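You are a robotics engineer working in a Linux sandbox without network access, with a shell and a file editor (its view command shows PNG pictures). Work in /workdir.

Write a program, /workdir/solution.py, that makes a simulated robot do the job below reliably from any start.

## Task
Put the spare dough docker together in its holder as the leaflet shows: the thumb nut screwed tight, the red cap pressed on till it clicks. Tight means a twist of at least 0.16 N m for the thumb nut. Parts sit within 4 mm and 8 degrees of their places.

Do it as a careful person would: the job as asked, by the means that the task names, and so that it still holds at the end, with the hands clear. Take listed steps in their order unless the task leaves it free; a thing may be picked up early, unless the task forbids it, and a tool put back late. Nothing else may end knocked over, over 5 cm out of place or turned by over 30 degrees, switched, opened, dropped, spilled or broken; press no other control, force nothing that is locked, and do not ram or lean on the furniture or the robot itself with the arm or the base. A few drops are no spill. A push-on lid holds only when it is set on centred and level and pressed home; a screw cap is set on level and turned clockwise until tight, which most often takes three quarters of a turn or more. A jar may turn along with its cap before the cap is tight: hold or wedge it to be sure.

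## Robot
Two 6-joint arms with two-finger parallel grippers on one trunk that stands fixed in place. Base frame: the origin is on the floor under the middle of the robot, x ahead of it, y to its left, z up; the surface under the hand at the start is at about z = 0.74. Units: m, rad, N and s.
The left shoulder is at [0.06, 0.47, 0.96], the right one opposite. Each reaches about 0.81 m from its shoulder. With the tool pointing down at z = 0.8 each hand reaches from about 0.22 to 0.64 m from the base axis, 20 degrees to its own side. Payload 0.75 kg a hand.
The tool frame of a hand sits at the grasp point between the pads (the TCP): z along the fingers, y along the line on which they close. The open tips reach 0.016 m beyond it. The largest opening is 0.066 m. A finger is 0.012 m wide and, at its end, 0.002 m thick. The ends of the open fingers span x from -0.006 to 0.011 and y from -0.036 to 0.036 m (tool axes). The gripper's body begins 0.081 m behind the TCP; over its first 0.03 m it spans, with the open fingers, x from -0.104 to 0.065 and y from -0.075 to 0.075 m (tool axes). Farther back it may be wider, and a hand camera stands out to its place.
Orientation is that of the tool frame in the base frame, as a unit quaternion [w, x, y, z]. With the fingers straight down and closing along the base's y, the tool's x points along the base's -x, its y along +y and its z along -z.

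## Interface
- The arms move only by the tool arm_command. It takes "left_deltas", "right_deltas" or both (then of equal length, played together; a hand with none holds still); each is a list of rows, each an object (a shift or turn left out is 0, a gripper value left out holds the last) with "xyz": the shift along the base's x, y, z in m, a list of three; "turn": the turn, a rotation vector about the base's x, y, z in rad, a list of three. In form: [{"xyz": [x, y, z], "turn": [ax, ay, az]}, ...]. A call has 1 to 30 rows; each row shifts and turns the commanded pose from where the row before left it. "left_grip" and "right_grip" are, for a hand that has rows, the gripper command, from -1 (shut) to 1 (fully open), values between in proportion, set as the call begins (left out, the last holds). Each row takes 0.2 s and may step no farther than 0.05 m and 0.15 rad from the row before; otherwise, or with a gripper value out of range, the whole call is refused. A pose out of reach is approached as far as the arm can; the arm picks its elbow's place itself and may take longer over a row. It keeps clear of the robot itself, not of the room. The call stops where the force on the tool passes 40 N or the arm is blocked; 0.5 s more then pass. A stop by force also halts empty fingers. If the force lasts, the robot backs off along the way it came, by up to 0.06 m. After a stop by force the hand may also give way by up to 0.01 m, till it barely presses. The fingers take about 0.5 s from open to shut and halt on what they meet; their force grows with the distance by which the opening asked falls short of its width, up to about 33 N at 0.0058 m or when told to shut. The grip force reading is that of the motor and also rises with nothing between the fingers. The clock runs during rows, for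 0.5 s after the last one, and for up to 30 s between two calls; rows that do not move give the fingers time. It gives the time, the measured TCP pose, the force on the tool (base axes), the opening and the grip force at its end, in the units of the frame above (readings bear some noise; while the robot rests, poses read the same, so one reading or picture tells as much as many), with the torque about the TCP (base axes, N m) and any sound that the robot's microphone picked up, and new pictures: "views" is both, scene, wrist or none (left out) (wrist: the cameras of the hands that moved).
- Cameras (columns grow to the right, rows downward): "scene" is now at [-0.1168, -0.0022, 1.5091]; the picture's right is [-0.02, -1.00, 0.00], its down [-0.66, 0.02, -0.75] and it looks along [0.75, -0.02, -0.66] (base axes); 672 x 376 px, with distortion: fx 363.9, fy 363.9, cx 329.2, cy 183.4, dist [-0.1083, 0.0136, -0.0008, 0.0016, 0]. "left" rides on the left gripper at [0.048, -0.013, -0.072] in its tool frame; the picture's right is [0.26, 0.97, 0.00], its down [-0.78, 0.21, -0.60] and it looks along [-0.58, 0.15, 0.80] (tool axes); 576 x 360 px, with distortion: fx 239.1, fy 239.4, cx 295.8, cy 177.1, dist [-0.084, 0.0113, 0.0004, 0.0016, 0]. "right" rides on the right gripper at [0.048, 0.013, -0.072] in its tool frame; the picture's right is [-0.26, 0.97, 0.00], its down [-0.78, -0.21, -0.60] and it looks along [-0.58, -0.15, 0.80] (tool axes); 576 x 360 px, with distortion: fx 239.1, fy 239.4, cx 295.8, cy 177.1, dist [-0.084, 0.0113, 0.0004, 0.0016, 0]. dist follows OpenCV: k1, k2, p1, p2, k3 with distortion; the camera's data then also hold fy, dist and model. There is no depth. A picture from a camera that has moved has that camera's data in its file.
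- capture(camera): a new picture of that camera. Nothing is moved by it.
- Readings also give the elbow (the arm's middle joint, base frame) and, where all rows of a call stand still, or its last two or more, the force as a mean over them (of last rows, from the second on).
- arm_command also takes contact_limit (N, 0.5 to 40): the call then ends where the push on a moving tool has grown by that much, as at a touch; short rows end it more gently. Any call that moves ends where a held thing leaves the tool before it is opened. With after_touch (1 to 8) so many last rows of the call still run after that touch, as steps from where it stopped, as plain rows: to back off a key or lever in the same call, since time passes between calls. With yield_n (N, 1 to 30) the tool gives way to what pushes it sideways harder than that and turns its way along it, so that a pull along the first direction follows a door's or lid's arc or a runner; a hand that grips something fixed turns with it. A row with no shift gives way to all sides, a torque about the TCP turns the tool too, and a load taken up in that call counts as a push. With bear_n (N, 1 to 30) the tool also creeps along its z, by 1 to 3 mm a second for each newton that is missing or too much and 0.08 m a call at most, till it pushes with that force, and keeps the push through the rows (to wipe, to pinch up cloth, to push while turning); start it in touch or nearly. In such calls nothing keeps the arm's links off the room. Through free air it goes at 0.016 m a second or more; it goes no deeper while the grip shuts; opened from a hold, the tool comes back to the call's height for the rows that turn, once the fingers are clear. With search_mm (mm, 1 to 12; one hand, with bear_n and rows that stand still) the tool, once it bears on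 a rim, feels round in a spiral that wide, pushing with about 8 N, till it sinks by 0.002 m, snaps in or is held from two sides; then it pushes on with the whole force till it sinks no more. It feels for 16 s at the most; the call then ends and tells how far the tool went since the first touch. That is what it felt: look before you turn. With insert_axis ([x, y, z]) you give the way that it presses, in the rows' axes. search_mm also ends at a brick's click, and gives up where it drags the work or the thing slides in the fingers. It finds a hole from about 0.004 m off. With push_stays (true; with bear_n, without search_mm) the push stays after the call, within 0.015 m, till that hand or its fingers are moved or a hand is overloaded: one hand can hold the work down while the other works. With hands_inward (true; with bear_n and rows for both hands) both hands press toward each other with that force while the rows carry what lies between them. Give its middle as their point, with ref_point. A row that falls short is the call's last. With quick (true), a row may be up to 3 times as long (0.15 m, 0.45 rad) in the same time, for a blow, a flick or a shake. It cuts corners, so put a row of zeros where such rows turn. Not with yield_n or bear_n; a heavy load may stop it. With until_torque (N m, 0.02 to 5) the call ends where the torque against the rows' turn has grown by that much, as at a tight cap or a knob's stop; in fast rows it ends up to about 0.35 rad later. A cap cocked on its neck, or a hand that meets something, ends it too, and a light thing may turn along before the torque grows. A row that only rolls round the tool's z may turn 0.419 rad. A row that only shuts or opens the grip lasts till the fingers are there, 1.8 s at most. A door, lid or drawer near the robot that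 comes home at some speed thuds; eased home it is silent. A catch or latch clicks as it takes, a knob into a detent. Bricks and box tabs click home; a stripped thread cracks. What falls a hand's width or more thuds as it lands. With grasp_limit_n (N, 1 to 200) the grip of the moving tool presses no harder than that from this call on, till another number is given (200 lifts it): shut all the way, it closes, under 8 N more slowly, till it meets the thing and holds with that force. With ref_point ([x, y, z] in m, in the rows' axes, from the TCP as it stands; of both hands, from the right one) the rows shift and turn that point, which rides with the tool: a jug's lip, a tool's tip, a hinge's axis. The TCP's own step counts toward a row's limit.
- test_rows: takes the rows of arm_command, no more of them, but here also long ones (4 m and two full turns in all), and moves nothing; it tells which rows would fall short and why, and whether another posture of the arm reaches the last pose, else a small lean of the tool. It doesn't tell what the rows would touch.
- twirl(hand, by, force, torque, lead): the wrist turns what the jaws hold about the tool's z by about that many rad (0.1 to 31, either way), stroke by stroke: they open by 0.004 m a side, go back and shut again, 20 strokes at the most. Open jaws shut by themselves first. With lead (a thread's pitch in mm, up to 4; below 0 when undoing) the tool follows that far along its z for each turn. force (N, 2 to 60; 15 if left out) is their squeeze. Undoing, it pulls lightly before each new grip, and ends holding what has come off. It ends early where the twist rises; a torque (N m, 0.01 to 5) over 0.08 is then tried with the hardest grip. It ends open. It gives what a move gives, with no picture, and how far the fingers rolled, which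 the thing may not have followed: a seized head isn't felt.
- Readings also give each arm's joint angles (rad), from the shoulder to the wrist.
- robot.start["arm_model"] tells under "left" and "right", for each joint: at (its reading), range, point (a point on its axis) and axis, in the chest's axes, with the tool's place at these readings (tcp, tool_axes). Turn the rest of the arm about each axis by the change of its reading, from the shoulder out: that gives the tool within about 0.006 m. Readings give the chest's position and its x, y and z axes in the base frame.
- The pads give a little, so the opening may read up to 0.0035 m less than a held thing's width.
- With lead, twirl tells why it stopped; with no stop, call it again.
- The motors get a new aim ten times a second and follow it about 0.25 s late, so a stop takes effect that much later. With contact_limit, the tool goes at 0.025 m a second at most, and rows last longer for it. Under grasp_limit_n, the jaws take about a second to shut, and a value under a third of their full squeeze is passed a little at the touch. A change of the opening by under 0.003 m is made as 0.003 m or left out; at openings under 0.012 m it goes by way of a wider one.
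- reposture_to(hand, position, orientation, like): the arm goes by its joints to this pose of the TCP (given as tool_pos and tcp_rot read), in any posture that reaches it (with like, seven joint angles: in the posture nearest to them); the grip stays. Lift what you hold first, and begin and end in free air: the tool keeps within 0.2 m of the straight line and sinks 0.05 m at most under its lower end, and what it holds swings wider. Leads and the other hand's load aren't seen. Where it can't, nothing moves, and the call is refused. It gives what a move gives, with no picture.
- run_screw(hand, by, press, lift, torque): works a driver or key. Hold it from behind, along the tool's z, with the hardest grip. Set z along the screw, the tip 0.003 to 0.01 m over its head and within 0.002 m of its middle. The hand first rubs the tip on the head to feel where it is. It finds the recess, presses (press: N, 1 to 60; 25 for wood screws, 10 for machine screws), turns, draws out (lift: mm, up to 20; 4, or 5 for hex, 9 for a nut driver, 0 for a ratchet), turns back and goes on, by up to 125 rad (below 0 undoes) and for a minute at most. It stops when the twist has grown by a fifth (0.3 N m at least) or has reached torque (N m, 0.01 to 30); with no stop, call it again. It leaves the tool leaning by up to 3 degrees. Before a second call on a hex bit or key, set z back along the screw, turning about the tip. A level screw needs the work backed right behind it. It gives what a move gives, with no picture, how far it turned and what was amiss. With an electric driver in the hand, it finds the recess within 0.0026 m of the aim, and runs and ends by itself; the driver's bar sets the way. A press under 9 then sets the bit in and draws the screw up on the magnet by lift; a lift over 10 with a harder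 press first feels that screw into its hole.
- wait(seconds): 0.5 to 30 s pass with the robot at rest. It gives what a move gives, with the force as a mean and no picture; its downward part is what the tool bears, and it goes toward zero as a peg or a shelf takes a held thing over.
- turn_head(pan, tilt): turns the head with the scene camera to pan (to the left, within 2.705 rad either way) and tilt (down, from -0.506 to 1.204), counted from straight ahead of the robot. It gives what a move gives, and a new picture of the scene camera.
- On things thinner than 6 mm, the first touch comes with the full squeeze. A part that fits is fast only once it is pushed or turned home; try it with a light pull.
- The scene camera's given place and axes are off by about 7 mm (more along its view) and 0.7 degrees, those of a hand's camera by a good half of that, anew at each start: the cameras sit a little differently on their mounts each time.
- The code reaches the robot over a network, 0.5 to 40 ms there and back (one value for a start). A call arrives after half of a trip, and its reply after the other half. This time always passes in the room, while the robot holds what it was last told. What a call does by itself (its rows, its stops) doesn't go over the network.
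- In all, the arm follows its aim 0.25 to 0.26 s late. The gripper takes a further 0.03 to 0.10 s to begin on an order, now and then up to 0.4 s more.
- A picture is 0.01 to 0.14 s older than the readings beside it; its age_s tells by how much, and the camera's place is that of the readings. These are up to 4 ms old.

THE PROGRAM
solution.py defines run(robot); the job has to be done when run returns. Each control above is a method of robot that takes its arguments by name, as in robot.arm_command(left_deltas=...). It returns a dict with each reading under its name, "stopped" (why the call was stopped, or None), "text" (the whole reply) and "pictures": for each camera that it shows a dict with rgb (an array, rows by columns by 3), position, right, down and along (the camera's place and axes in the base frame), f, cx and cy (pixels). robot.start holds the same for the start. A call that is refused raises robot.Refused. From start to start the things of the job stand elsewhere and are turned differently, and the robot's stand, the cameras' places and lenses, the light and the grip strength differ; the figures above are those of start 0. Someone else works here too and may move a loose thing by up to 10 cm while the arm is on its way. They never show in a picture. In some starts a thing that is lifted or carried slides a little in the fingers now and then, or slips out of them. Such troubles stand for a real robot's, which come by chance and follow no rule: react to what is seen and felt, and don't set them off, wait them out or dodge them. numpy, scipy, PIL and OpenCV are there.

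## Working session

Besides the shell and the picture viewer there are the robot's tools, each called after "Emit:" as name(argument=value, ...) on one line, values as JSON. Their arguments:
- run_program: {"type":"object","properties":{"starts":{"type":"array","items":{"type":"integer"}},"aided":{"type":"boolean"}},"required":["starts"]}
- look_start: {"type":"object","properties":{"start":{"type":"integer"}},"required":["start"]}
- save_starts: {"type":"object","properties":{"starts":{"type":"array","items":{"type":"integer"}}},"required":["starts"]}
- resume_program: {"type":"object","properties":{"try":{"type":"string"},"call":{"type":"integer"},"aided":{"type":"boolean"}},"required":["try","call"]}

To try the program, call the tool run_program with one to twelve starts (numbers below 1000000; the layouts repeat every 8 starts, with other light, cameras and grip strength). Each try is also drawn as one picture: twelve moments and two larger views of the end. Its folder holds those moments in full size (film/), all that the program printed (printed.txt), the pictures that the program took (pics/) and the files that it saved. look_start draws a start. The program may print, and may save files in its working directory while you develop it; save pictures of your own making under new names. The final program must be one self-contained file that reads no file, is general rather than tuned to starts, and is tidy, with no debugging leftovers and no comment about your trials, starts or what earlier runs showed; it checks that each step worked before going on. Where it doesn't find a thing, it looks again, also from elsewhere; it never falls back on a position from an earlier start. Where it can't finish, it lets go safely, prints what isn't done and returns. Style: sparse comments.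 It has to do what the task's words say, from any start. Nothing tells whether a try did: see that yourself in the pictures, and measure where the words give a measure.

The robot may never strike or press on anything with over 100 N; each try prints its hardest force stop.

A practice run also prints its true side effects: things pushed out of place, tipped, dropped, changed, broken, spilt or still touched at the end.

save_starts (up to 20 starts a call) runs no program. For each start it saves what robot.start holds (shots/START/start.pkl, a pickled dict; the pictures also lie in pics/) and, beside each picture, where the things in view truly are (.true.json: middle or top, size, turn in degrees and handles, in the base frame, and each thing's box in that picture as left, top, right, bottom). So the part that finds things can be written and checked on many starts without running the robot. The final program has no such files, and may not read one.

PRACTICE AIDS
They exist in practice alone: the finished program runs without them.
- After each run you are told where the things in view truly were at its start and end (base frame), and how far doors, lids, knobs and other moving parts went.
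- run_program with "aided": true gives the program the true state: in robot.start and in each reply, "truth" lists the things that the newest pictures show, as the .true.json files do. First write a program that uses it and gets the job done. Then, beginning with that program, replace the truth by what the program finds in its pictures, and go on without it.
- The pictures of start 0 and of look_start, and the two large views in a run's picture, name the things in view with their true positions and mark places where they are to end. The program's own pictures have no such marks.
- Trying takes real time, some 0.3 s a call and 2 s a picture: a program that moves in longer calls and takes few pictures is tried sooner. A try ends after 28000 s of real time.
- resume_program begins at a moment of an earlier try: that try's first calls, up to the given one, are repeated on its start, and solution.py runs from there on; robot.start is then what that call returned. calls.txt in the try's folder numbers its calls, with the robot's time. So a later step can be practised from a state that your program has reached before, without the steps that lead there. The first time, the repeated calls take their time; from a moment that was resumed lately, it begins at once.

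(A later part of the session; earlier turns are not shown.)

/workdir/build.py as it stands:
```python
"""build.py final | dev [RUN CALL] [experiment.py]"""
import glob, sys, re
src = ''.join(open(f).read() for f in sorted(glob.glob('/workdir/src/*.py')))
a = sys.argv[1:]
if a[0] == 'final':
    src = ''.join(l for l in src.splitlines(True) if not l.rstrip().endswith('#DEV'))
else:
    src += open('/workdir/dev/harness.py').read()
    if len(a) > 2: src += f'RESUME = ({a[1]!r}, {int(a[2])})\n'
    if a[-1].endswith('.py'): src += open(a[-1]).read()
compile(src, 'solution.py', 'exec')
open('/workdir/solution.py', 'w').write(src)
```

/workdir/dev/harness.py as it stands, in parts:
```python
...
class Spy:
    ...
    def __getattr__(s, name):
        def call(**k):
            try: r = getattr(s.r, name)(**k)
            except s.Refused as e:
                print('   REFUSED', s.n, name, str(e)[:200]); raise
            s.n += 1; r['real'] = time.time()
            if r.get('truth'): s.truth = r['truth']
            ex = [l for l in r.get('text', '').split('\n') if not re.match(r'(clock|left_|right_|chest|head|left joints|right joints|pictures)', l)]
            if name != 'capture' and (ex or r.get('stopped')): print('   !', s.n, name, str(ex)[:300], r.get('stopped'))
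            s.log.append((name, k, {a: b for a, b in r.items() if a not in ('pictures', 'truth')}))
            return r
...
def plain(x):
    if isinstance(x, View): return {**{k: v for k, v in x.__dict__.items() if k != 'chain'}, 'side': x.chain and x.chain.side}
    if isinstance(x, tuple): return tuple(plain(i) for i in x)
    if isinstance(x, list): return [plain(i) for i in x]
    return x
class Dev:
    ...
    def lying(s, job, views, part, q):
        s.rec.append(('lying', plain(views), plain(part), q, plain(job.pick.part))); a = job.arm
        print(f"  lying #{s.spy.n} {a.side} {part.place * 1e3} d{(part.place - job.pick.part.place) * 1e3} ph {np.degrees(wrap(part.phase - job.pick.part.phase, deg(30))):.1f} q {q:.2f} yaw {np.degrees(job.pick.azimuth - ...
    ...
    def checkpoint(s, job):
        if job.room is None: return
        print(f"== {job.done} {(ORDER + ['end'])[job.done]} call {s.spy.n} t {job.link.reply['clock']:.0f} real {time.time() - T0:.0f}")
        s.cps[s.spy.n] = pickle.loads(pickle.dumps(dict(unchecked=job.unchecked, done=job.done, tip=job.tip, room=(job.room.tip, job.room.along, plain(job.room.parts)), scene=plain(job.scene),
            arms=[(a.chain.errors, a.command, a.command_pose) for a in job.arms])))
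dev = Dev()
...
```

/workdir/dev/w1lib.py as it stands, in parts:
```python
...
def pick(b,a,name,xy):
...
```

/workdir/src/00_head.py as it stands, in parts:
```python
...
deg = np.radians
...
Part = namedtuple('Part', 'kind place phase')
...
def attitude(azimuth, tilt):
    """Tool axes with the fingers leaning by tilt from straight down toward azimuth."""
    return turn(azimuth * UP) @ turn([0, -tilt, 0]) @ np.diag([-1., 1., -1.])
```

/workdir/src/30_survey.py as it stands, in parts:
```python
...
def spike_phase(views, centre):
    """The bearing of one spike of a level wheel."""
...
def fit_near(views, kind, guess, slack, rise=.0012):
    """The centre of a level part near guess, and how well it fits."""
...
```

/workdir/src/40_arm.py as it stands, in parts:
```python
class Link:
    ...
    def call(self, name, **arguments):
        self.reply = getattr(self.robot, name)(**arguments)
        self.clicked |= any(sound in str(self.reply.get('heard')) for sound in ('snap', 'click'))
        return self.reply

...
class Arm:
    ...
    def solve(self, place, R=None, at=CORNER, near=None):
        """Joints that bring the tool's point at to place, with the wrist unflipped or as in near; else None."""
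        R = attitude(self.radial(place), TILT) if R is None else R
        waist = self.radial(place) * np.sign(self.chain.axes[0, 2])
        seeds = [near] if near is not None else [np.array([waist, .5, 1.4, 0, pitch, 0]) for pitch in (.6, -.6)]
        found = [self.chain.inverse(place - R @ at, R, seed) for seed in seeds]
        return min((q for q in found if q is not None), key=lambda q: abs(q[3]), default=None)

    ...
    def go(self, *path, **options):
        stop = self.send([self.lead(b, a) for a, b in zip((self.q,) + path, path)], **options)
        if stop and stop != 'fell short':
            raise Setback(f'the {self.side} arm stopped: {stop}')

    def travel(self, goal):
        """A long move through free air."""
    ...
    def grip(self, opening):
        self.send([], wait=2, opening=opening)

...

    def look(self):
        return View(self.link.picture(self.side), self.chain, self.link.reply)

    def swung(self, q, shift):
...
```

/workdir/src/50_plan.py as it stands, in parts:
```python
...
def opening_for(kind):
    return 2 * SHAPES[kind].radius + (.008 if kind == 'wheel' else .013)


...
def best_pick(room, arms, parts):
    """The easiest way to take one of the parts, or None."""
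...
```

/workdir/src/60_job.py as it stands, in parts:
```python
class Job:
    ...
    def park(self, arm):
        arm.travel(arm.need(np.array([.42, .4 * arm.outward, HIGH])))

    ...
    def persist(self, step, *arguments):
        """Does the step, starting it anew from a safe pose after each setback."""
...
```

View /workdir/runs/019_start31/film.png

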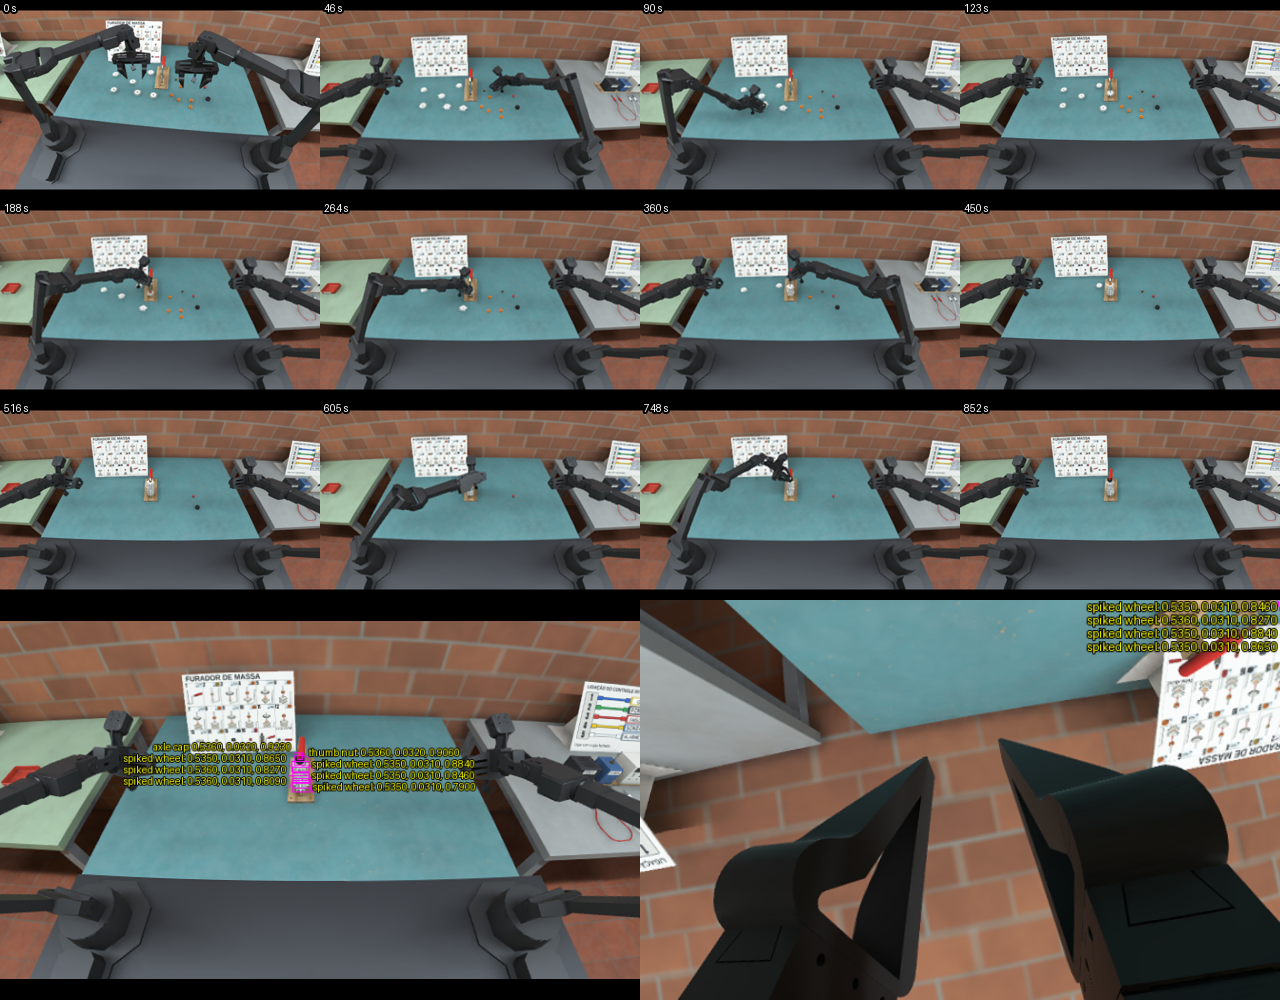

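```bash
cd /workdir; grep -v "^ *$" runs/019_start24/printed.txt | grep -v "stops so far: 1, the hardest at 40 N'\] None" | cut -c1-190 | awk '/SETBACK/{for(i=NR-9;i<NR;i++)print L[i]; print} {L[NR]=$0}'; for s in 25 28 30 27; do echo "#### $s"; grep -v "^ *$" runs/019_start$s/printed.txt | cut -c1-190 | awk '/SETBACK/&&!/not where/{for(i=NR-6;i<NR;i++)print L[i]; print} {L[NR]=$0}'; done
```

```text
    enter #316 r514 [-1.2  0.1 -7.8] e[  0   8   5   7   5 -10] F[-2.8  0.4 -0.4] Tz0.00 w20.8
    lower #317 r522 [-1.6 -0.6 30.8] e[ -2   3   4  17   4 -18] F[ 1.2 -0.4  1.8] Tz0.00 w20.8
    lower #318 r532 [-1.3 -0.6 -1. ] e[ -2   4   3  22   4 -23] F[ 0.2 -0.3  2.1] Tz0.04 w20.8
  seated #323 [ 1.  -1.2 -0. ] q 0.84 T[-3.6 -4.5  0.8] yaw -59.0 tilt 1 | frame T[-5.2 -2.9  0. ] yaw -89.0 tilt 1
== 9 wheel call 324 t 369 real 544
  lying #331 left [528.9  24.5 743.5] d[ 0.9  0.5 -1.5] ph -0.3 q 0.57 yaw 11 clr 4 T[-3.9 -3.5  1.5] yaw -48.0 tilt 0
    sink #333 r552 [-0.2  0.1 -0.3] e[  0   5   5 -10   0  13] F[-1.8  0.5  4.2] Tz-0.06 w44.0
   ! 335 arm_command ['stops so far: 1, the hardest at 40 N', 'stopped in row 1 (left hand): the force on the tool passed its limit at 40 N (the readings are from after the stop); the comman
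    shut (trim [0.2 0.4]) #335 r553 [ 1.7 -1.1  3. ] e[0 0 0 0 0 0] F[ 0.6 -0.2  0.1] Tz0.07 w39.0
SETBACK the wheel could not be gripped
#### 25
    lower #171 r249 [-1.3  0.4 -0.6] e[  0   2  10 -25   8  23] F[-5.1  0.6  3.5] Tz0.03 w32.9
  seated #176 [1.6 0.2 1.1] q 0.74 T[3.8 3.6 0.8] yaw -118.0 tilt 1 | frame T[3.4 2.9 0. ] yaw -89.0 tilt 1
== 4 spacer call 177 t 209 real 258
  lying #184 right [431.4 -73.3 744.2] d[-2.6 -5.6 -0.3] ph 0.0 q 0.44 yaw 0 clr 4 T[-50.4  35.3  -0.2] yaw -103.0 tilt 0
    sink #188 r268 [-0.2  0.4 -0.3] e[ 1  6  5  6 -2 -1] F[-3.8 -0.9  5.5] Tz0.08 w35.3
    shut (trim [ 0.3 -0.4]) #190 r270 [-0.2  2.2 -0.3] e[ 5 19  4 13  6 -6] F[-2.1  0.2  0.3] Tz0.00 w0.0
SETBACK the spacer could not be gripped
#### 28
    lower #224 r325 [-0.2  0.5 -0.7] e[  0   5   6  95   8 -93] F[-0.9  0.1  2.4] Tz-0.04 w20.8
  seated #229 [ 0.7  1.5 -0.6] q 0.88 T[5.6 3.5 0.4] yaw -102.0 tilt 0 | frame T[4.6 3.8 0. ] yaw -90.0 tilt 0
== 5 wheel call 230 t 256 real 331
  lying #237 left [422.2 131.1 744.7] d[ 0.4  0.7 -0.3] ph -0.5 q 0.53 yaw 2 clr 4 T[3.8 0.9 0.3] yaw -56.0 tilt 0
    sink #241 r344 [-0.1 -0.5 -0.4] e[ 0  6  5  3  0 -2] F[-0.3  0.4  1.7] Tz0.03 w44.2
    shut (trim [0.  0.8]) #243 r346 [ 4.4 -1.8  7.2] e[ 2  5  1 -3  2  2] F[-0.4  0.1  1.6] Tz0.04 w0.0
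SETBACK the wheel could not be gripped
#### 30
== 1 wheel call 68 t 80 real 90
  lying #75 left [477.6 160.  743.5] d[ 1.5 -2.  -1.5] ph -0.6 q 0.68 yaw 0 clr 4 T[-4.6 -3.   1.5] yaw -53.0 tilt 0
    sink #77 r102 [0.7 0.1 1.6] e[ 0  1  5  5  2 -4] F[0.8 0.3 1.5] Tz-0.03 w43.9
    sink #78 r103 [ 0.6 -0.1  0.8] e[ 0  1  6  0 -1  0] F[ 0.6 -1.2  3.1] Tz0.02 w43.9
    shut (trim [-0.1  0.4]) #80 r106 [ 1.2 -0.1  2.5] e[ 0 15  6  0  3  2] F[ 0.  -0.4  0.4] Tz0.03 w32.8
   ! 81 arm_command ['stopped in row 4 (left hand): the held thing left the tool; the commanded pose is now the measured one'] stopped in row 4 (left hand): the held thing left the tool; the
SETBACK the left arm stopped: stopped in row 4 (left hand): the held thing left the tool; the commanded pose is now the measured one
#### 27






SETBACK the hand cameras could not be matched to the table
  cal [-0.2  1.3  0.2 -1.7  2.8  1.3  0.1 -0.6 -0.1] [ -7.2  -1.2 -11.2]
  cal [ 1.6  1.1 -0.5 -2.1 -1.4 -0.9  0.1 -0.6 -0. ] [  5.6  -0.6 -10. ]
== 0 bush call 71 t 68 real 74
  lying #78 right [ 655.7 -166.3  743. ] d[-8.2 -5.6 -1.5] ph 0.0 q 0.87 yaw 15 clr 4 T[ 7.3 -3.7  1. ] yaw -100.0 tilt 0
    sink #80 r87 [-0.5 -0.1 -3. ] e[ 0 10  4  0  2 -5] F[-2.   0.2  1.9] Tz0.00 w29.0
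    shut (trim [-0.2  0. ]) #82 r90 [-1.2 -0.5 -3.7] e[  0  22   4 -31   4  26] F[-2.1  0.7  0.7] Tz-0.07 w0.0
SETBACK the bush could not be gripped
```

```bash
cd /workdir; for r in 016_start8 016_start9 019_start24 019_start25 019_start28 019_start29 019_start30 019_start31; do echo "## $r"; grep -v "^ *$" runs/$r/printed.txt | grep -v "^ *!" | awk '/^==/{w=($3=="wheel"); n=0} w&&/lying/{sub(/.*d\[/,"d[");a=$0} w&&/sink/{s=$0; sub(/.* r[0-9]+ /,"",s); sub(/ e\[.*F/," F",s); sub(/Tz.*/,"",s)} w&&/shut/{h=$0; sub(/.* r[0-9]+ /,"",h); sub(/ e\[.* w/," w",h); printf "%s | %s | %s |", a, s, h; n=1} w&&/sight/&&n==1{t=$0; sub(/.*hold/,"",t); sub(/T\[.*tilt/,"tilt",t); sub(/.*d\[/,"d[",t); print t; n=0} w&&/SETBACK/&&n==1{print " SETBACK";n=0}' | sed 's/clr [0-9]* //; s/ tilt 0 |/ |/; s/  */ /g'; done
```

```text
## 016_start8
d[ 1.1 0. -1.2] ph 0.4 q 0.74 yaw -3 T[-4. -1.5 1.2] yaw -59.0 | sink #83 [0.2 1.1 0.9] F[-2.8 -0.9 5.5] w43.9 | shut (trim [ 0.4 -1. ]) #85 [1. 1.7 2.1] w32.9 |d[ 1.7 -0.1 1.1] -1.2 q 0.80 tilt 1
d[ 0.1 -0. -1.3] ph 0.1 q 0.58 yaw -8 T[-4.1 -0.8 1.3] yaw -72.0 | sink #153 [-1.5 -0.1 0.7] F[ 1. -0.6 1.2] w43.9 | shut (trim [0.3 0.3]) #155 [-1.8 -0.1 1.8] w32.9 |d[-1.2 -0. 0.8] 0.2 q 0.80 tilt 0
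d[ 1.6 1.1 -1.6] ph 0.5 q 0.65 yaw 10 T[-4.1 -2.3 1.6] yaw -92.0 | sink #217 [-1.1 -0.3 -0.3] F[-0.4 0.8 1.1] w43.9 | shut (trim [0.5 0.6]) #219 [0.2 0. 2.2] w32.9 |d[ 0.7 -0. 1.1] -0.6 q 0.76 tilt 0
d[ 2.4 1.5 -2.3] ph 0.6 q 0.66 yaw 2 T[-5.7 -3.2 2.3] yaw -36.0 | sink #287 [ 0.8 -0. 2.7] F[-1.1 -0. 5.7] w44.2 | shut (trim [ 0. -0.5]) #289 [ 0.6 -0.2 2.5] w32.9 |d[ 2.2 -0. 1. ] -0.4 q 0.73 tilt 0
d[ 0.9 1.7 -2. ] ph -0.3 q 0.66 yaw 11 T[-4.2 -3.3 2. ] yaw -48.0 | sink #353 [-0. 0.3 -0.2] F[0.1 0.3 1.2] w43.9 | shut (trim [ 0.3 -0.1]) #355 [0.7 0.5 2. ] w32.9 |d[ 1.5 -0. 1.1] -0.4 q 0.77 tilt 0
d[ 2.3 0.8 -2.3] ph 0.5 q 0.72 yaw 3 T[-5.2 -2.5 2.3] yaw -75.0 | sink #424 [ 1.5 -0.9 2.2] F[-3.7 -0.4 7.6] w44.2 | shut (trim [-0.1 0.8]) #426 [ 3.2 -2.5 4. ] w32.9 |d[2.5 0. 0.7] 2.6 q 0.43 tilt 4
## 016_start9
d[ 1.8 -1.2 -1.9] ph -0.2 q 0.63 yaw 1 T[1.7 2.9 1.9] yaw -38.0 | sink #77 [ 0.5 -0.7 0.5] F[-4.7 0.1 5.8] w44.1 | shut (trim [0.2 0.6]) #79 [ 1.6 -1. 2.3] w32.9 |d[2.3 0. 1.1] 0.0 q 0.67 tilt 1
d[ 0.4 -2.7 -0.7] ph 1.1 q 0.58 yaw 6 T[2.3 3.8 0.7] yaw -116.0 | sink #150 [-0.3 -1.3 0.1] F[ 0.9 -0.3 1.5] w44.0 | shut (trim [0.2 0.5]) #152 [ 0.4 -0.7 1.7] w32.9 |d[0.3 0. 0.7] -0.1 q 0.73 tilt 0
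d[ 1.2 -2.1 -1.4] ph -0.4 q 0.56 yaw 7 T[1.6 4. 1.4] yaw -105.0 | sink #220 [0.2 0.8 0.1] F[-1.6 0.3 2.3] w44.0 | shut (trim [ 0.4 -0.8]) #222 [1.2 0.9 1.9] w32.9 |d[1.8 0. 0.9] -0.3 q 0.73 tilt 1
d[ 3. 0. -2.2] ph -0.2 q 0.55 yaw 14 T[0.2 1.5 2.2] yaw -43.0 | sink #285 [0.7 0. 1.4] F[-5.7 -0.6 8.5] w44.0 | shut (trim [ 0.3 -0.2]) #287 [ 1.6 -0.5 1.9] w32.9 |d[2.4 0.1 0.9] -0.1 q 0.66 tilt 0
d[ 3.8 0.6 -2.3] ph 1.2 q 0.62 yaw 3 T[0.6 1.6 2.3] yaw -50.0 | sink #375 [0.7 0. 1.7] F[-1.7 -0.9 4.3] w44.0 | shut (trim [ 0. -0.5]) #377 [ 0.6 -0.3 2.2] w32.9 |d[1.3 0.1 1. ] -0.0 q 0.70 tilt 0
d[ 0.2 -1.9 -0.8] ph 0.1 q 0.64 yaw -26 T[2.3 3.9 0.8] yaw -75.0 | sink #434 [-0.8 -0.1 -0.9] F[-1.5 -0.9 4. ] w44.0 | shut (trim [0.4 0.1]) #436 [0.7 0.3 1.6] w32.9 |d[1.2 0. 0.5] -0.1 q 0.73 tilt 0
## 019_start24
d[ 1.6 -0.8 -1.1] ph 0.4 q 0.62 yaw -3 T[-3.8 -2. 1.1] yaw -59.0 | [1. 0.9 1.9] F[-0.8 0.5 4.8] | [ 1.2 -0.4 2.3] w33.0 |d[ 1.4 -0. 1. ] -0.0 q 0.70 tilt 0
d[ 0.5 -0.7 -0.6] ph -0.1 q 0.69 yaw -8 T[-3.8 -1.5 0.6] yaw -72.0 | [-0.4 -0. 0.5] F[0.5 0.6 2.1] | [-0. 0.3 1.6] w33.0 |d[ 0. -0. 0.8] -0.4 q 0.73 tilt 1
d[ 1.6 -0. -1.1] ph -0.0 q 0.53 yaw 10 T[-3.3 -2.5 1.1] yaw -92.0 | [-0.3 -0.3 -0.5] F[-2.1 0.1 3.3] | [ 0.7 -0. 1.9] w33.0 |d[0.9 0. 1.1] -0.3 q 0.70 tilt 0
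d[ 1.8 -0. -1.5] ph -0.4 q 0.61 yaw 2 T[-4.5 -3.5 1.5] yaw -36.0 | [ 0.3 -0.4 0.8] F[-0.3 -1.2 2.8] | [ 1.1 -0.3 2.5] w33.0 |d[1.7 0. 1.4] 0.1 q 0.75 tilt 1
d[ 0.9 0.5 -1.5] ph -0.3 q 0.57 yaw 11 T[-3.9 -3.5 1.5] yaw -48.0 | [-0.2 0.1 -0.3] F[-1.8 0.5 4.2] | [ 1.7 -1.1 3. ] w39.0 | SETBACK
d[-0.6 -0.9 -1.2] ph 0.6 q 0.66 yaw -20 T[-3.9 -2.8 1.2] yaw -49.0 | [ 0.7 0.5 -0.1] F[-0.4 0.2 2.7] | [1.1 0.2 1.9] w33.0 |d[1.3 0. 0.9] -0.2 q 0.73 tilt 0
d[ 1.8 -0.2 -1.5] ph -0.1 q 0.65 yaw 4 T[-4.3 -3.1 1.5] yaw -75.0 | [ 1.1 -0.6 1. ] F[-2.9 1.1 3.6] | [ 1.5 -1.8 2.3] w33.0 |d[2. 0. 1.2] -0.3 q 0.71 tilt 0
## 019_start25
d[ 0. -0.1 -0.6] ph 0.7 q 0.57 yaw -0 T[3.7 2.9 0.6] yaw -38.0 | [-0.5 0.6 -0.5] F[-1.7 -0.9 2.1] | [1.3 0.5 1.9] w32.9 |d[ 1. -0. 1.] -0.1 q 0.69 tilt 1
d[ 0.1 -0.3 0.3] ph -0.1 q 0.59 yaw 7 T[ 3.7 3.2 -0.3] yaw -116.0 | [ 0.2 -0.4 -0.1] F[1.6 0.1 1.9] | [ 0.9 -0.2 1.7] w32.9 |d[ 0.5 -0. 0.8] -1.0 q 0.75 tilt 1
d[ 0.7 -0.9 -0.8] ph 0.3 q 0.61 yaw 7 T[3.2 3.4 0.8] yaw -105.0 | [ 1.2 -0.3 0.8] F[-1.2 0.4 4.8] | [ 1.9 -0.4 2.2] w32.9 |d[1.3 0. 1.5] 0.1 q 0.68 tilt 0
d[ 1.2 0.8 -1.3] ph 0.5 q 0.57 yaw 14 T[2.1 1.4 1.3] yaw -43.0 | [1.8 0.5 1.8] F[-3.7 0.9 9. ] | [2.7 1.1 3.5] w32.9 |d[ 3. -0. 2.5] -0.3 q 0.71 tilt 1
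d[ 0.5 0.6 -0.8] ph 0.7 q 0.60 yaw 3 T[2.8 1.5 0.8] yaw -50.0 | [0.7 0.5 0.7] F[-0.2 -0.3 3. ] | [ 1.1 -0.1 1.7] w32.9 |d[1.7 0. 0.7] -0.3 q 0.70 tilt 1
d[ 0.1 -0.9 -0.6] ph 0.5 q 0.71 yaw -26 T[3.1 3.7 0.6] yaw -75.0 | [ 0.5 -0.7 -0.3] F[-2.7 0.1 3.7] | [ 1.1 -0.2 1.9] w32.9 |d[ 1.6 -0. 0.8] -0.4 q 0.71 tilt 0
## 019_start28
d[ 0.3 0.7 -0. ] ph 0.1 q 0.57 yaw -1 T[4.9 1.7 0. ] yaw -95.0 | [-0.1 -0.6 -1. ] F[-1. -0.3 1.3] | [ 0.7 -0.5 1.2] w33.0 |d[0.9 0.1 0.2] -0.5 q 0.70 tilt 0
d[ 2. 0.7 -1.4] ph 0.3 q 0.63 yaw -1 T[0.6 1.6 1.4] yaw -71.0 | [ 1.8 -0.1 2.5] F[-4.4 -0.2 9.3] | [ 1.7 -0.2 2.8] w33.0 |d[2.1 0. 1.2] -0.3 q 0.67 tilt 1
d[ 0.4 0.7 -0.3] ph -0.5 q 0.53 yaw 2 T[3.8 0.9 0.3] yaw -56.0 | [-0.1 -0.5 -0.4] F[-0.3 0.4 1.7] | [ 4.4 -1.8 7.2] w0.0 | SETBACK
d[ 1.7 0.3 -0.5] ph -0.1 q 0.64 yaw 3 T[4.3 1.5 0.5] yaw -27.0 | [ 1.2 -1.2 1.1] F[-2. 0.7 4.2] | [ 1.3 -0.9 1.6] w33.3 |d[1.9 0.1 0.5] -0.5 q 0.69 tilt 0
d[-1.3 0.7 -0.2] ph 0.1 q 0.51 yaw 8 T[5.1 3.6 0.2] yaw -68.0 | [ 0.3 0.3 -0.8] F[-1.3 -1.1 1.3] | [1.3 0.9 1.3] w33.0 |d[2.6 0. 0.1] -0.5 q 0.71 tilt 1
d[ 0.9 3.1 -1.5] ph 0.5 q 0.39 yaw 3 T[2. 0.7 1.5] yaw -35.0 | [ 0.2 -1.1 0.1] F[ 0.5 -0.4 3. ] | [ 1.1 -1.8 2.5] w33.0 |d[ 1.6 -0. 1.3] -0.3 q 0.67 tilt 0
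## 019_start29
d[-0.6 -0.3 -0.7] ph -0.4 q 0.52 yaw -3 T[-3.5 -4.8 0.7] yaw -21.0 | [-0.9 -0.2 -0. ] F[ 0.6 -1. 1.1] | [-0.1 -0.1 1.9] w32.9 |d[ 0.3 -0. 0.9] -1.0 q 0.73 tilt 1
d[-1.7 -0.9 -1.5] ph 2.2 q 0.59 yaw -5 T[-2.3 -3.5 1.5] yaw -83.0 | [-0.9 -1.1 -0. ] F[-3.4 0.1 3. ] | [-0.5 -1.4 0.2] w32.8 |d[ 1.7 0. -1.8] 0.0 q 0.64 tilt 1
d[-1. -0.1 -0.1] ph 0.4 q 0.58 yaw -9 T[-2.2 -3.3 0.1] yaw -60.0 | [0.7 0.5 0.3] F[-0.9 -0. 2.5] | [2.1 0.2 1.7] w32.9 |d[ 2.8 -0. 0.9] -0.7 q 0.68 tilt 1
d[-1.3 -0.5 0.3] ph 0.2 q 0.65 yaw -10 T[-1.3 -4.1 -0.3] yaw -18.0 | [-0.3 -0.5 -0.7] F[-1.1 0.4 1.5] | [ 0.8 -0. 1.2] w32.9 |d[1.9 0. 0.1] -0.3 q 0.74 tilt 0
d[ 0. 0.2 -1.5] ph 1.1 q 0.68 yaw 14 T[-5.4 -4.5 1.5] yaw -100.0 | [ 0.1 1. -0.4] F[-1. 0.2 2.1] | [0.5 0.8 0.6] w32.9 |d[ 1.4 0. -0.4] 0.3 q 0.62 tilt 0
d[-1.7 -0.3 -1.5] ph -0.8 q 0.55 yaw 27 T[-3.4 -4.4 1.5] yaw -62.0 | [ 0.5 -0.2 -0.1] F[ 0.4 -0.7 1.2] | [ 0.8 -0.1 1.2] w32.9 |d[1.5 0. 0. ] 0.1 q 0.70 tilt 0
## 019_start30
d[ 1.5 -2. -1.5] ph -0.6 q 0.68 yaw 0 T[-4.6 -3. 1.5] yaw -53.0 | [ 0.6 -0.1 0.8] F[ 0.6 -1.2 3.1] | [ 1.2 -0.1 2.5] w32.8 | SETBACK
d[-0.6 -0.5 -1.5] ph 0.3 q 0.62 yaw -2 T[-3.7 -2.8 1.5] yaw -84.0 | [-0.1 1. -0.5] F[-0.7 0.9 1.4] | [0.6 1.3 1.1] w32.9 |d[ 1.5 -0.1 -0.1] -0.4 q 0.60 tilt 0
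d[ 2.7 -2.4 -1.4] ph -0.5 q 0.59 yaw 2 T[-4.4 -2.6 1.4] yaw -50.0 | [-0.8 0.6 -0.7] F[-0.9 -0. 4.2] | [0.6 0.2 1.9] w32.9 |d[ 0.7 -0. 0.9] 0.6 q 0.70 tilt 0
d[ 1.5 -2.1 -1.5] ph 0.3 q 0.61 yaw -4 T[-4.5 -1.6 1.5] yaw -69.0 | [-0.4 -0.1 0. ] F[-1.4 -0.8 2.6] | [ 1.1 -0.2 2.2] w32.9 |d[1.6 0. 1.3] -0.2 q 0.71 tilt 0
d[ 1.6 -1.7 -1. ] ph -0.2 q 0.66 yaw -11 T[-5.7 -3.3 1. ] yaw -71.0 | [ 0.1 -0.9 0.5] F[ 0.1 -0.5 1.9] | [ 0.3 -0.8 2. ] w32.9 |d[ 0.8 0. -2.9] 0.5 q 0.66 tilt 0
d[ 2.4 -0.5 -1.4] ph -0.1 q 0.64 yaw -11 T[-3.6 -6.3 1.4] yaw -42.0 | [-0.7 0.1 -0.5] F[0.3 0.2 2.1] | [-0.8 -0.2 1.6] w32.9 |d[-0.1 0. 0.5] 0.1 q 0.76 tilt 1
d[ 0.9 -1.7 -1.1] ph -0.3 q 0.59 yaw 2 T[-5.4 -4.1 1.1] yaw -53.0 | [-0.4 0.8 -0.4] F[-3.6 0.3 4.4] | [0.5 0.9 2. ] w32.9 |d[ 0.8 -0. 1. ] -0.7 q 0.76 tilt 1
## 019_start31
d[-2.5 -0.4 -1.5] ph -1.4 q 0.62 yaw -1 T[-2.9 2.5 1.5] yaw -113.0 | [ 0.2 -0.7 -0.7] F[-1.1 0. 2.5] | [ 1.3 -0. 0.6] w32.8 |d[ 2.1 -0.1 -0.4] -0.0 q 0.75 tilt 0
d[-6. -1.8 0.9] ph -1.5 q 0.41 yaw 2 T[-0.1 3.5 -0.9] yaw -30.0 | [ 0.9 0.2 -0.1] F[-0.3 0. 2.6] | [1.5 0.1 0.5] w32.8 |d[ 4.3 -0. -2.2] -0.3 q 0.78 tilt 0
d[-3.2 -0.8 -1.3] ph -1.1 q 0.46 yaw -2 T[-2.9 3.4 1.3] yaw -44.0 | [ 0.3 -0.8 -0.5] F[-0.5 0.8 2.5] | [ 1.1 -0.7 0.7] w32.8 |d[ 1.6 -0. -0.1] 0.7 q 0.81 tilt 1
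d[-3. -0.4 -1.5] ph -1.4 q 0.51 yaw 3 T[-1.8 2.1 1.5] yaw -119.0 | [-0.5 0.3 -0.3] F[-1.7 0.1 3.4] | [-0.5 0.8 -0.2] w32.8 |d[-0.1 -0. -1. ] 0.1 q 0.73 tilt 0
d[-4.9 -2.4 -0. ] ph -1.0 q 0.58 yaw 5 T[-2.2 3.1 0. ] yaw -22.0 | [-0.3 -1.1 0.6] F[-0.7 0.1 1.7] | [ 0.2 -1.6 1.7] w32.8 |d[ 1.7 -0.1 -0.4] -0.4 q 0.75 tilt 0
d[-1.8 -1.7 -1.5] ph -1.2 q 0.74 yaw -14 T[-3. 4.7 1.5] yaw -91.0 | [-0.1 1.1 -1.6] F[-2.2 -1.1 6.5] | [1.2 1.1 1.3] w32.8 |d[ 1.4 -0. 0.3] -0.4 q 0.81 tilt 0
```

```bash
cd /workdir; cp -r src bak/src_$(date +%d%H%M); python3 - <<'E'
import re
p='src/40_arm.py'; s=open(p).read()
s=s.replace("""    def look(self):
        return View""","""    def look(self):
        self.link.call('wait', seconds=.5)  # the picture lags, so the arm has to be at rest
        return View""")
open(p,'w').write(s)
p='dev/harness.py'; s=open(p).read()
s=s.replace("head|left joints|right joints|pictures)","head|left joints|right joints|pictures|stops so far|waited)")
open(p,'w').write(s)
E
cat > dev/x2.py <<'E'
def EXPERIMENT(job):
    job.persist(job.survey); dev.checkpoint(job)
    low = []
    for arm in job.arms:
        for x, y, z, azimuth, tilt in [(.42, .36, .86, -35, 30), (.33, .2, .86, 10, 30)]:
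            q = arm.solve(np.array([x, y * arm.outward, z]), attitude(deg(azimuth) * arm.outward, deg(tilt)), np.zeros(3))
            if q is not None: arm.travel(q); low.append(arm.look())
        job.park(arm)
    dev.rec.append(('low', plain(low)))
    for part in job.room.parts:
        job.pick = pick = best_pick(job.room, job.arms, [part])
        if pick is None: print('NO PICK', part); continue
        if pick.arm is not job.arm: job.park(job.arm)
        job.arm = arm = pick.arm
        arm.grip(opening_for(part.kind)); arm.travel(pick.high); arm.travel(pick.looks[0])
        views = [arm.look()]; arm.go(pick.looks[1]); views.append(arm.look())
        place, q = fit_near(views, part.kind, part.place, .012)
        print(part.kind, end=''); dev.lying(job, views, Part(part.kind, place, spike_phase(views, place) if part.kind == 'wheel' else 0), q)
        arm.travel(pick.high)
E
python3 build.py dev dev/x2.py
```

```text
(no output)
```

Emit:
run_program(starts=[24,26,27,28,29,31], aided=true)

```text
start 24: the program ran to its end; ended at 215 s after 202 calls; force stops 0; side effects: none; picture: runs/020_start24/film.png
truly, at the start (base frame, m): brass bush middle [0.665, -0.129, 0.744], turned -69.0 degrees; spiked wheel middle [0.421, 0.05, 0.745], turned -72.0 degrees; wheel spacer middle [0.48, -0.125, 0.744], turned -65.0 degrees; spiked wheel middle [0.421, 0.158, 0.745], turned -59.0 degrees; wheel spacer middle [0.548, -0.141, 0.744], turned -106.0 degrees; spiked wheel middle [0.475, 0.254, 0.745], turned -92.0 degrees; wheel spacer middle [0.518, -0.361, 0.744], turned -82.0 degrees; spiked wheel middle [0.525, 0.021, 0.745], turned -48.0 degrees; wheel spacer middle [0.535, -0.207, 0.744], turned -79.0 degrees; spiked wheel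 middle [0.563, 0.134, 0.745], turned -75.0 degrees; wheel spacer middle [0.59, -0.274, 0.744], turned -83.0 degrees; spiked wheel middle [0.6, 0.237, 0.745], turned -36.0 degrees; brass bush middle [0.607, -0.228, 0.744], turned -76.0 degrees; thumb nut middle [0.356, -0.3, 0.746], turned -129.0 degrees; axle cap middle [0.547, -0.299, 0.748], turned -114.0 degrees; docker frame middle [0.626, -0.07, 0.838], turned -90.0 degrees
truly, at the end (base frame, m): brass bush middle [0.665, -0.129, 0.744], turned -69.0 degrees; spiked wheel middle [0.421, 0.05, 0.745], turned -72.0 degrees; wheel spacer middle [0.48, -0.125, 0.744], turned -65.0 degrees; spiked wheel middle [0.421, 0.158, 0.745], turned -59.0 degrees; wheel spacer middle [0.548, -0.141, 0.744], turned -106.0 degrees; spiked wheel middle [0.475, 0.254, 0.745], turned -92.0 degrees; wheel spacer middle [0.518, -0.361, 0.744], turned -82.0 degrees; spiked wheel middle [0.525, 0.021, 0.745], turned -48.0 degrees; wheel spacer middle [0.535, -0.207, 0.744], turned -79.0 degrees; spiked wheel middle [0.563, 0.134, 0.745], turned -75.0 degrees; wheel spacer middle [0.59, -0.274, 0.744], turned -83.0 degrees; spiked wheel middle [0.6, 0.237, 0.745], turned -36.0 degrees; brass bush middle [0.607, -0.228, 0.744], turned -76.0 degrees; thumb nut middle [0.356, -0.3, 0.746], turned -129.0 degrees; axle cap middle [0.547, -0.299, 0.748], turned -114.0 degrees; docker frame middle [0.626, -0.07, 0.838], turned -90.0 degrees
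                                                                                                                                                                                                                                                                                                                                                                                                                                                                                                                                                                                                                                                                                                                                                                                                                                                                                                                                                                                                                                                                                                                                                                                                                                                                                                                                                                                                                                                                                                                                                                                                                                                                                                                                                                                                                                                                                                                                                                                                                                                                                                                                                                                                                                                                                                                                                                                                                                                                                                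                                                               
DONE calls 202 clock 215.1 real 173

start 26: the program ran to its end; ended at 233 s after 205 calls; force stops 0; side effects: none; picture: runs/020_start26/film.png
truly, at the start (base frame, m): brass bush middle [0.467, 0.029, 0.744], turned -51.0 degrees; spiked wheel middle [0.449, 0.152, 0.745], turned -50.0 degrees; wheel spacer middle [0.54, -0.201, 0.744], turned -104.0 degrees; spiked wheel middle [0.467, 0.251, 0.745], turned -53.0 degrees; wheel spacer middle [0.423, -0.099, 0.744], turned -69.0 degrees; spiked wheel middle [0.405, 0.363, 0.745], turned -57.0 degrees; wheel spacer middle [0.529, -0.296, 0.744], turned -84.0 degrees; spiked wheel middle [0.68, 0.198, 0.745], turned -61.0 degrees; wheel spacer middle [0.515, -0.05, 0.744], turned -96.0 degrees; spiked wheel middle [0.586, 0.199, 0.745], turned -59.0 degrees; wheel spacer middle [0.444, -0.047, 0.744], turned -45.0 degrees; spiked wheel middle [0.613, 0.326, 0.745], turned -20.0 degrees; brass bush middle [0.653, -0.098, 0.744], turned -82.0 degrees; thumb nut middle [0.362, -0.185, 0.746], turned -107.0 degrees; axle cap middle [0.644, -0.313, 0.748], turned -66.0 degrees; docker frame middle [0.626, 0.03, 0.838], turned -90.0 degrees
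truly, at the end (base frame, m): spiked wheel middle [0.449, 0.152, 0.745], turned -50.0 degrees; wheel spacer middle [0.54, -0.201, 0.744], turned -104.0 degrees; spiked wheel middle [0.467, 0.251, 0.745], turned -53.0 degrees; wheel spacer middle [0.423, -0.099, 0.744], turned -69.0 degrees; spiked wheel middle [0.405, 0.363, 0.745], turned -57.0 degrees; wheel spacer middle [0.529, -0.296, 0.744], turned -84.0 degrees; spiked wheel middle [0.68, 0.198, 0.745], turned -61.0 degrees; wheel spacer middle [0.515, -0.05, 0.744], turned -96.0 degrees; spiked wheel middle [0.586, 0.199, 0.745], turned -59.0 degrees; wheel spacer middle [0.444, -0.047, 0.744], turned -45.0 degrees; spiked wheel middle [0.613, 0.326, 0.745], turned -20.0 degrees; brass bush middle [0.653, -0.098, 0.744], turned -82.0 degrees; thumb nut middle [0.362, -0.185, 0.746], turned -107.0 degrees; axle cap middle [0.688, -0.358, 0.748], turned -60.0 degrees
                                                                                                                                                                                                                                                                                                                                                                                                                                                                                                                                                                                                                                                                                                                                                                                                                                                                                                                                                                                                                                                                                                                                                                                                                                                                                                                                                                                                                                                                                                                  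                                                                                                                                                                                                                                                                                                                                                                                                                                                                                                                                                                                                                                                                                                                                                                                                                                                                                                                                                                                                                                             
DONE calls 205 clock 233.3 real 192

start 27: the program ran to its end; ended at 221 s after 202 calls; force stops 0; side effects: none; picture: runs/020_start27/film.png
truly, at the start (base frame, m): brass bush middle [0.527, -0.029, 0.744], turned -101.0 degrees; spiked wheel middle [0.419, 0.128, 0.745], turned -104.0 degrees; wheel spacer middle [0.583, -0.196, 0.744], turned -107.0 degrees; spiked wheel middle [0.446, 0.261, 0.745], turned -94.0 degrees; wheel spacer middle [0.49, -0.118, 0.744], turned -109.0 degrees; spiked wheel middle [0.361, 0.281, 0.745], turned -43.0 degrees; wheel spacer middle [0.397, -0.189, 0.744], turned -67.0 degrees; spiked wheel middle [0.512, 0.139, 0.745], turned -77.0 degrees; wheel spacer middle [0.485, -0.056, 0.744], turned -61.0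 degrees; spiked wheel middle [0.638, 0.197, 0.745], turned -74.0 degrees; wheel spacer middle [0.426, -0.057, 0.744], turned -42.0 degrees; spiked wheel middle [0.589, 0.382, 0.745], turned -47.0 degrees; brass bush middle [0.663, -0.17, 0.744], turned -100.0 degrees; thumb nut middle [0.525, -0.24, 0.746], turned -93.0 degrees; axle cap middle [0.557, -0.147, 0.748], turned -86.0 degrees; docker frame middle [0.626, 0.03, 0.838], turned -90.0 degrees
truly, at the end (base frame, m): spiked wheel middle [0.419, 0.128, 0.745], turned -104.0 degrees; wheel spacer middle [0.583, -0.196, 0.744], turned -107.0 degrees; spiked wheel middle [0.446, 0.261, 0.745], turned -94.0 degrees; wheel spacer middle [0.49, -0.118, 0.744], turned -109.0 degrees; spiked wheel middle [0.361, 0.281, 0.745], turned -43.0 degrees; wheel spacer middle [0.397, -0.189, 0.744], turned -67.0 degrees; spiked wheel middle [0.512, 0.139, 0.745], turned -77.0 degrees; wheel spacer middle [0.485, -0.056, 0.744], turned -61.0 degrees; spiked wheel middle [0.638, 0.197, 0.745], turned -74.0 degrees; wheel spacer middle [0.426, -0.057, 0.744], turned -42.0 degrees; spiked wheel middle [0.589, 0.382, 0.745], turned -47.0 degrees; thumb nut middle [0.525, -0.24, 0.746], turned -93.0 degrees; axle cap middle [0.557, -0.147, 0.748], turned -86.0 degrees; docker frame middle [0.626, 0.03, 0.838], turned -90.0 degrees
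                                                                                                                                                                                                                                                                                                                                                                                                                                                                                                                                                                                                                                                                                                                                                                                                                                                                                                                                                                                                                                                                                                                                                                                                                                                                                                                                                                                                                                                                                                                                                                                                                                                                                                                                                                                                                                                                                                                                                                                                                                                                                                                                                                                                                                                                                                                                                                                                                                                                                                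                                                               
DONE calls 202 clock 220.7 real 187

start 28: the program ran to its end; ended at 212 s after 199 calls; force stops 0; side effects: none; picture: runs/020_start28/film.png
truly, at the start (base frame, m): brass bush middle [0.607, -0.146, 0.744], turned -80.0 degrees; spiked wheel middle [0.428, 0.047, 0.745], turned -95.0 degrees; wheel spacer middle [0.468, -0.086, 0.744], turned -97.0 degrees; spiked wheel middle [0.426, 0.132, 0.745], turned -56.0 degrees; wheel spacer middle [0.467, -0.274, 0.744], turned -92.0 degrees; spiked wheel middle [0.473, 0.275, 0.745], turned -71.0 degrees; wheel spacer middle [0.395, -0.199, 0.744], turned -107.0 degrees; spiked wheel middle [0.671, 0.095, 0.745], turned -68.0 degrees; wheel spacer middle [0.517, -0.198, 0.744], turned -61.0 degrees; spiked wheel middle [0.527, 0.11, 0.745], turned -42.0 degrees; wheel spacer middle [0.666, -0.158, 0.744], turned -79.0 degrees; spiked wheel middle [0.607, 0.237, 0.745], turned -35.0 degrees; brass bush middle [0.578, -0.223, 0.744], turned -97.0 degrees; thumb nut middle [0.577, -0.325, 0.746], turned -80.0 degrees; axle cap middle [0.687, -0.236, 0.748], turned -102.0 degrees; docker frame middle [0.626, -0.07, 0.838], turned -90.0 degrees
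truly, at the end (base frame, m): spiked wheel middle [0.428, 0.047, 0.745], turned -95.0 degrees; wheel spacer middle [0.468, -0.086, 0.744], turned -97.0 degrees; spiked wheel middle [0.426, 0.132, 0.745], turned -56.0 degrees; wheel spacer middle [0.467, -0.274, 0.744], turned -92.0 degrees; spiked wheel middle [0.473, 0.275, 0.745], turned -71.0 degrees; wheel spacer middle [0.395, -0.199, 0.744], turned -107.0 degrees; spiked wheel middle [0.671, 0.095, 0.745], turned -68.0 degrees; wheel spacer middle [0.517, -0.198, 0.744], turned -61.0 degrees; spiked wheel middle [0.527, 0.11, 0.745], turned -42.0 degrees; wheel spacer middle [0.666, -0.158, 0.744], turned -79.0 degrees; spiked wheel middle [0.607, 0.237, 0.745], turned -35.0 degrees; thumb nut middle [0.577, -0.325, 0.746], turned -80.0 degrees; axle cap middle [0.687, -0.236, 0.748], turned -102.0 degrees; docker frame middle [0.626, -0.07, 0.838], turned -90.0 degrees
                                                                                                                                                                                                                                                                                                                                                                                                                                                                                                                                                                                                                                                                                                                                                                                                                                                                                                                                                                                                                                                                                                                                                                                                                                                                                                                                                                                                                                                                                                               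                                                                                                                                                                                                                                                                                                                                                                                                                                                                                                                                                                                                                                                                                                                                                                                                                                                                                                                                                                                                                                                
DONE calls 199 clock 212.4 real 173

start 29: the program ran to its end; ended at 221 s after 202 calls; force stops 0; side effects: none; picture: runs/020_start29/film.png
truly, at the start (base frame, m): brass bush middle [0.615, -0.198, 0.744], turned -68.0 degrees; spiked wheel middle [0.4, -0.062, 0.745], turned -100.0 degrees; wheel spacer middle [0.527, -0.138, 0.744], turned -114.0 degrees; spiked wheel middle [0.451, 0.125, 0.745], turned -83.0 degrees; wheel spacer middle [0.478, -0.183, 0.744], turned -114.0 degrees; spiked wheel middle [0.393, 0.227, 0.745], turned -60.0 degrees; wheel spacer middle [0.513, -0.339, 0.744], turned -69.0 degrees; spiked wheel middle [0.518, 0.027, 0.745], turned -62.0 degrees; wheel spacer middle [0.637, -0.269, 0.744], turned -67.0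 degrees; spiked wheel middle [0.545, 0.157, 0.745], turned -21.0 degrees; wheel spacer middle [0.563, -0.237, 0.744], turned -75.0 degrees; spiked wheel middle [0.543, 0.265, 0.745], turned -18.0 degrees; brass bush middle [0.695, -0.258, 0.744], turned -91.0 degrees; thumb nut middle [0.599, -0.441, 0.746], turned -100.0 degrees; axle cap middle [0.656, -0.377, 0.748], turned -70.0 degrees; docker frame middle [0.626, -0.07, 0.838], turned -90.0 degrees
truly, at the end (base frame, m): spiked wheel middle [0.4, -0.062, 0.745], turned -100.0 degrees; wheel spacer middle [0.527, -0.138, 0.744], turned -114.0 degrees; spiked wheel middle [0.451, 0.125, 0.745], turned -83.0 degrees; wheel spacer middle [0.478, -0.183, 0.744], turned -114.0 degrees; spiked wheel middle [0.393, 0.227, 0.745], turned -60.0 degrees; wheel spacer middle [0.513, -0.339, 0.744], turned -69.0 degrees; spiked wheel middle [0.518, 0.027, 0.745], turned -62.0 degrees; wheel spacer middle [0.637, -0.269, 0.744], turned -67.0 degrees; spiked wheel middle [0.545, 0.157, 0.745], turned -21.0 degrees; wheel spacer middle [0.563, -0.237, 0.744], turned -75.0 degrees; spiked wheel middle [0.543, 0.265, 0.745], turned -18.0 degrees; thumb nut middle [0.599, -0.441, 0.746], turned -100.0 degrees; axle cap middle [0.656, -0.377, 0.748], turned -70.0 degrees; docker frame middle [0.626, -0.07, 0.838], turned -90.0 degrees; dough docker leaflet middle [0.784, 0.249, 0.873], turned -101.0 degrees
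                                                                                                                                                                                                                                                                                                                                                                                                                                                                                                                                                                                                                                                                                                                                                                                                                                                                                                                                                                                                                                                                                                                                                                                                                                                                                                                                                                                                                                                                                                                                                                                                                                                                                                                                                                                                                                                                                                                                                                                                                                                                                                                                                                                                                                                                                                                                                                                                                                                                                                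                                                               
DONE calls 202 clock 221.2 real 183

start 31: the program ran to its end; ended at 215 s after 199 calls; force stops 0; side effects: none; picture: runs/020_start31/film.png
truly, at the start (base frame, m): brass bush middle [0.599, -0.068, 0.744], turned -123.0 degrees; spiked wheel middle [0.44, 0.075, 0.745], turned -119.0 degrees; wheel spacer middle [0.453, -0.044, 0.744], turned -96.0 degrees; spiked wheel middle [0.452, 0.182, 0.745], turned -113.0 degrees; wheel spacer middle [0.423, -0.166, 0.744], turned -50.0 degrees; spiked wheel middle [0.459, 0.345, 0.745], turned -30.0 degrees; wheel spacer middle [0.374, -0.162, 0.744], turned -41.0 degrees; spiked wheel middle [0.651, 0.118, 0.745], turned -91.0 degrees; wheel spacer middle [0.537, -0.103, 0.744], turned -38.0 degrees; spiked wheel middle [0.544, 0.233, 0.745], turned -44.0 degrees; wheel spacer middle [0.42, -0.088, 0.744], turned -47.0 degrees; spiked wheel middle [0.606, 0.373, 0.745], turned -22.0 degrees; brass bush middle [0.592, -0.197, 0.744], turned -70.0 degrees; thumb nut middle [0.448, -0.279, 0.746], turned -58.0 degrees; axle cap middle [0.545, -0.27, 0.748], turned -53.0 degrees; docker frame middle [0.626, 0.03, 0.838], turned -90.0 degrees
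truly, at the end (base frame, m): spiked wheel middle [0.44, 0.075, 0.745], turned -119.0 degrees; wheel spacer middle [0.453, -0.044, 0.744], turned -96.0 degrees; spiked wheel middle [0.452, 0.182, 0.745], turned -113.0 degrees; wheel spacer middle [0.423, -0.166, 0.744], turned -50.0 degrees; spiked wheel middle [0.459, 0.345, 0.745], turned -30.0 degrees; wheel spacer middle [0.374, -0.162, 0.744], turned -41.0 degrees; spiked wheel middle [0.651, 0.118, 0.745], turned -91.0 degrees; wheel spacer middle [0.537, -0.103, 0.744], turned -38.0 degrees; spiked wheel middle [0.544, 0.233, 0.745], turned -44.0 degrees; wheel spacer middle [0.42, -0.088, 0.744], turned -47.0 degrees; spiked wheel middle [0.606, 0.373, 0.745], turned -22.0 degrees; brass bush middle [0.592, -0.197, 0.744], turned -70.0 degrees; thumb nut middle [0.448, -0.279, 0.746], turned -58.0 degrees; docker frame middle [0.626, 0.03, 0.838], turned -90.0 degrees
                                                                                                                                                                                                                                                                                                                                                                                                                                                                                                                                                                                                                                                                                                                                                                                                                                                                                                                                                                                                                                                                                                                                                                                                                                                                                                                                                                                                                                                                                                               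                                                                                                                                                                                                                                                                                                                                                                                                                                                                                                                                                                                                                                                                                                                                                                                                                                                                                                                                                                                                                                                
DONE calls 199 clock 214.5 real 182
```

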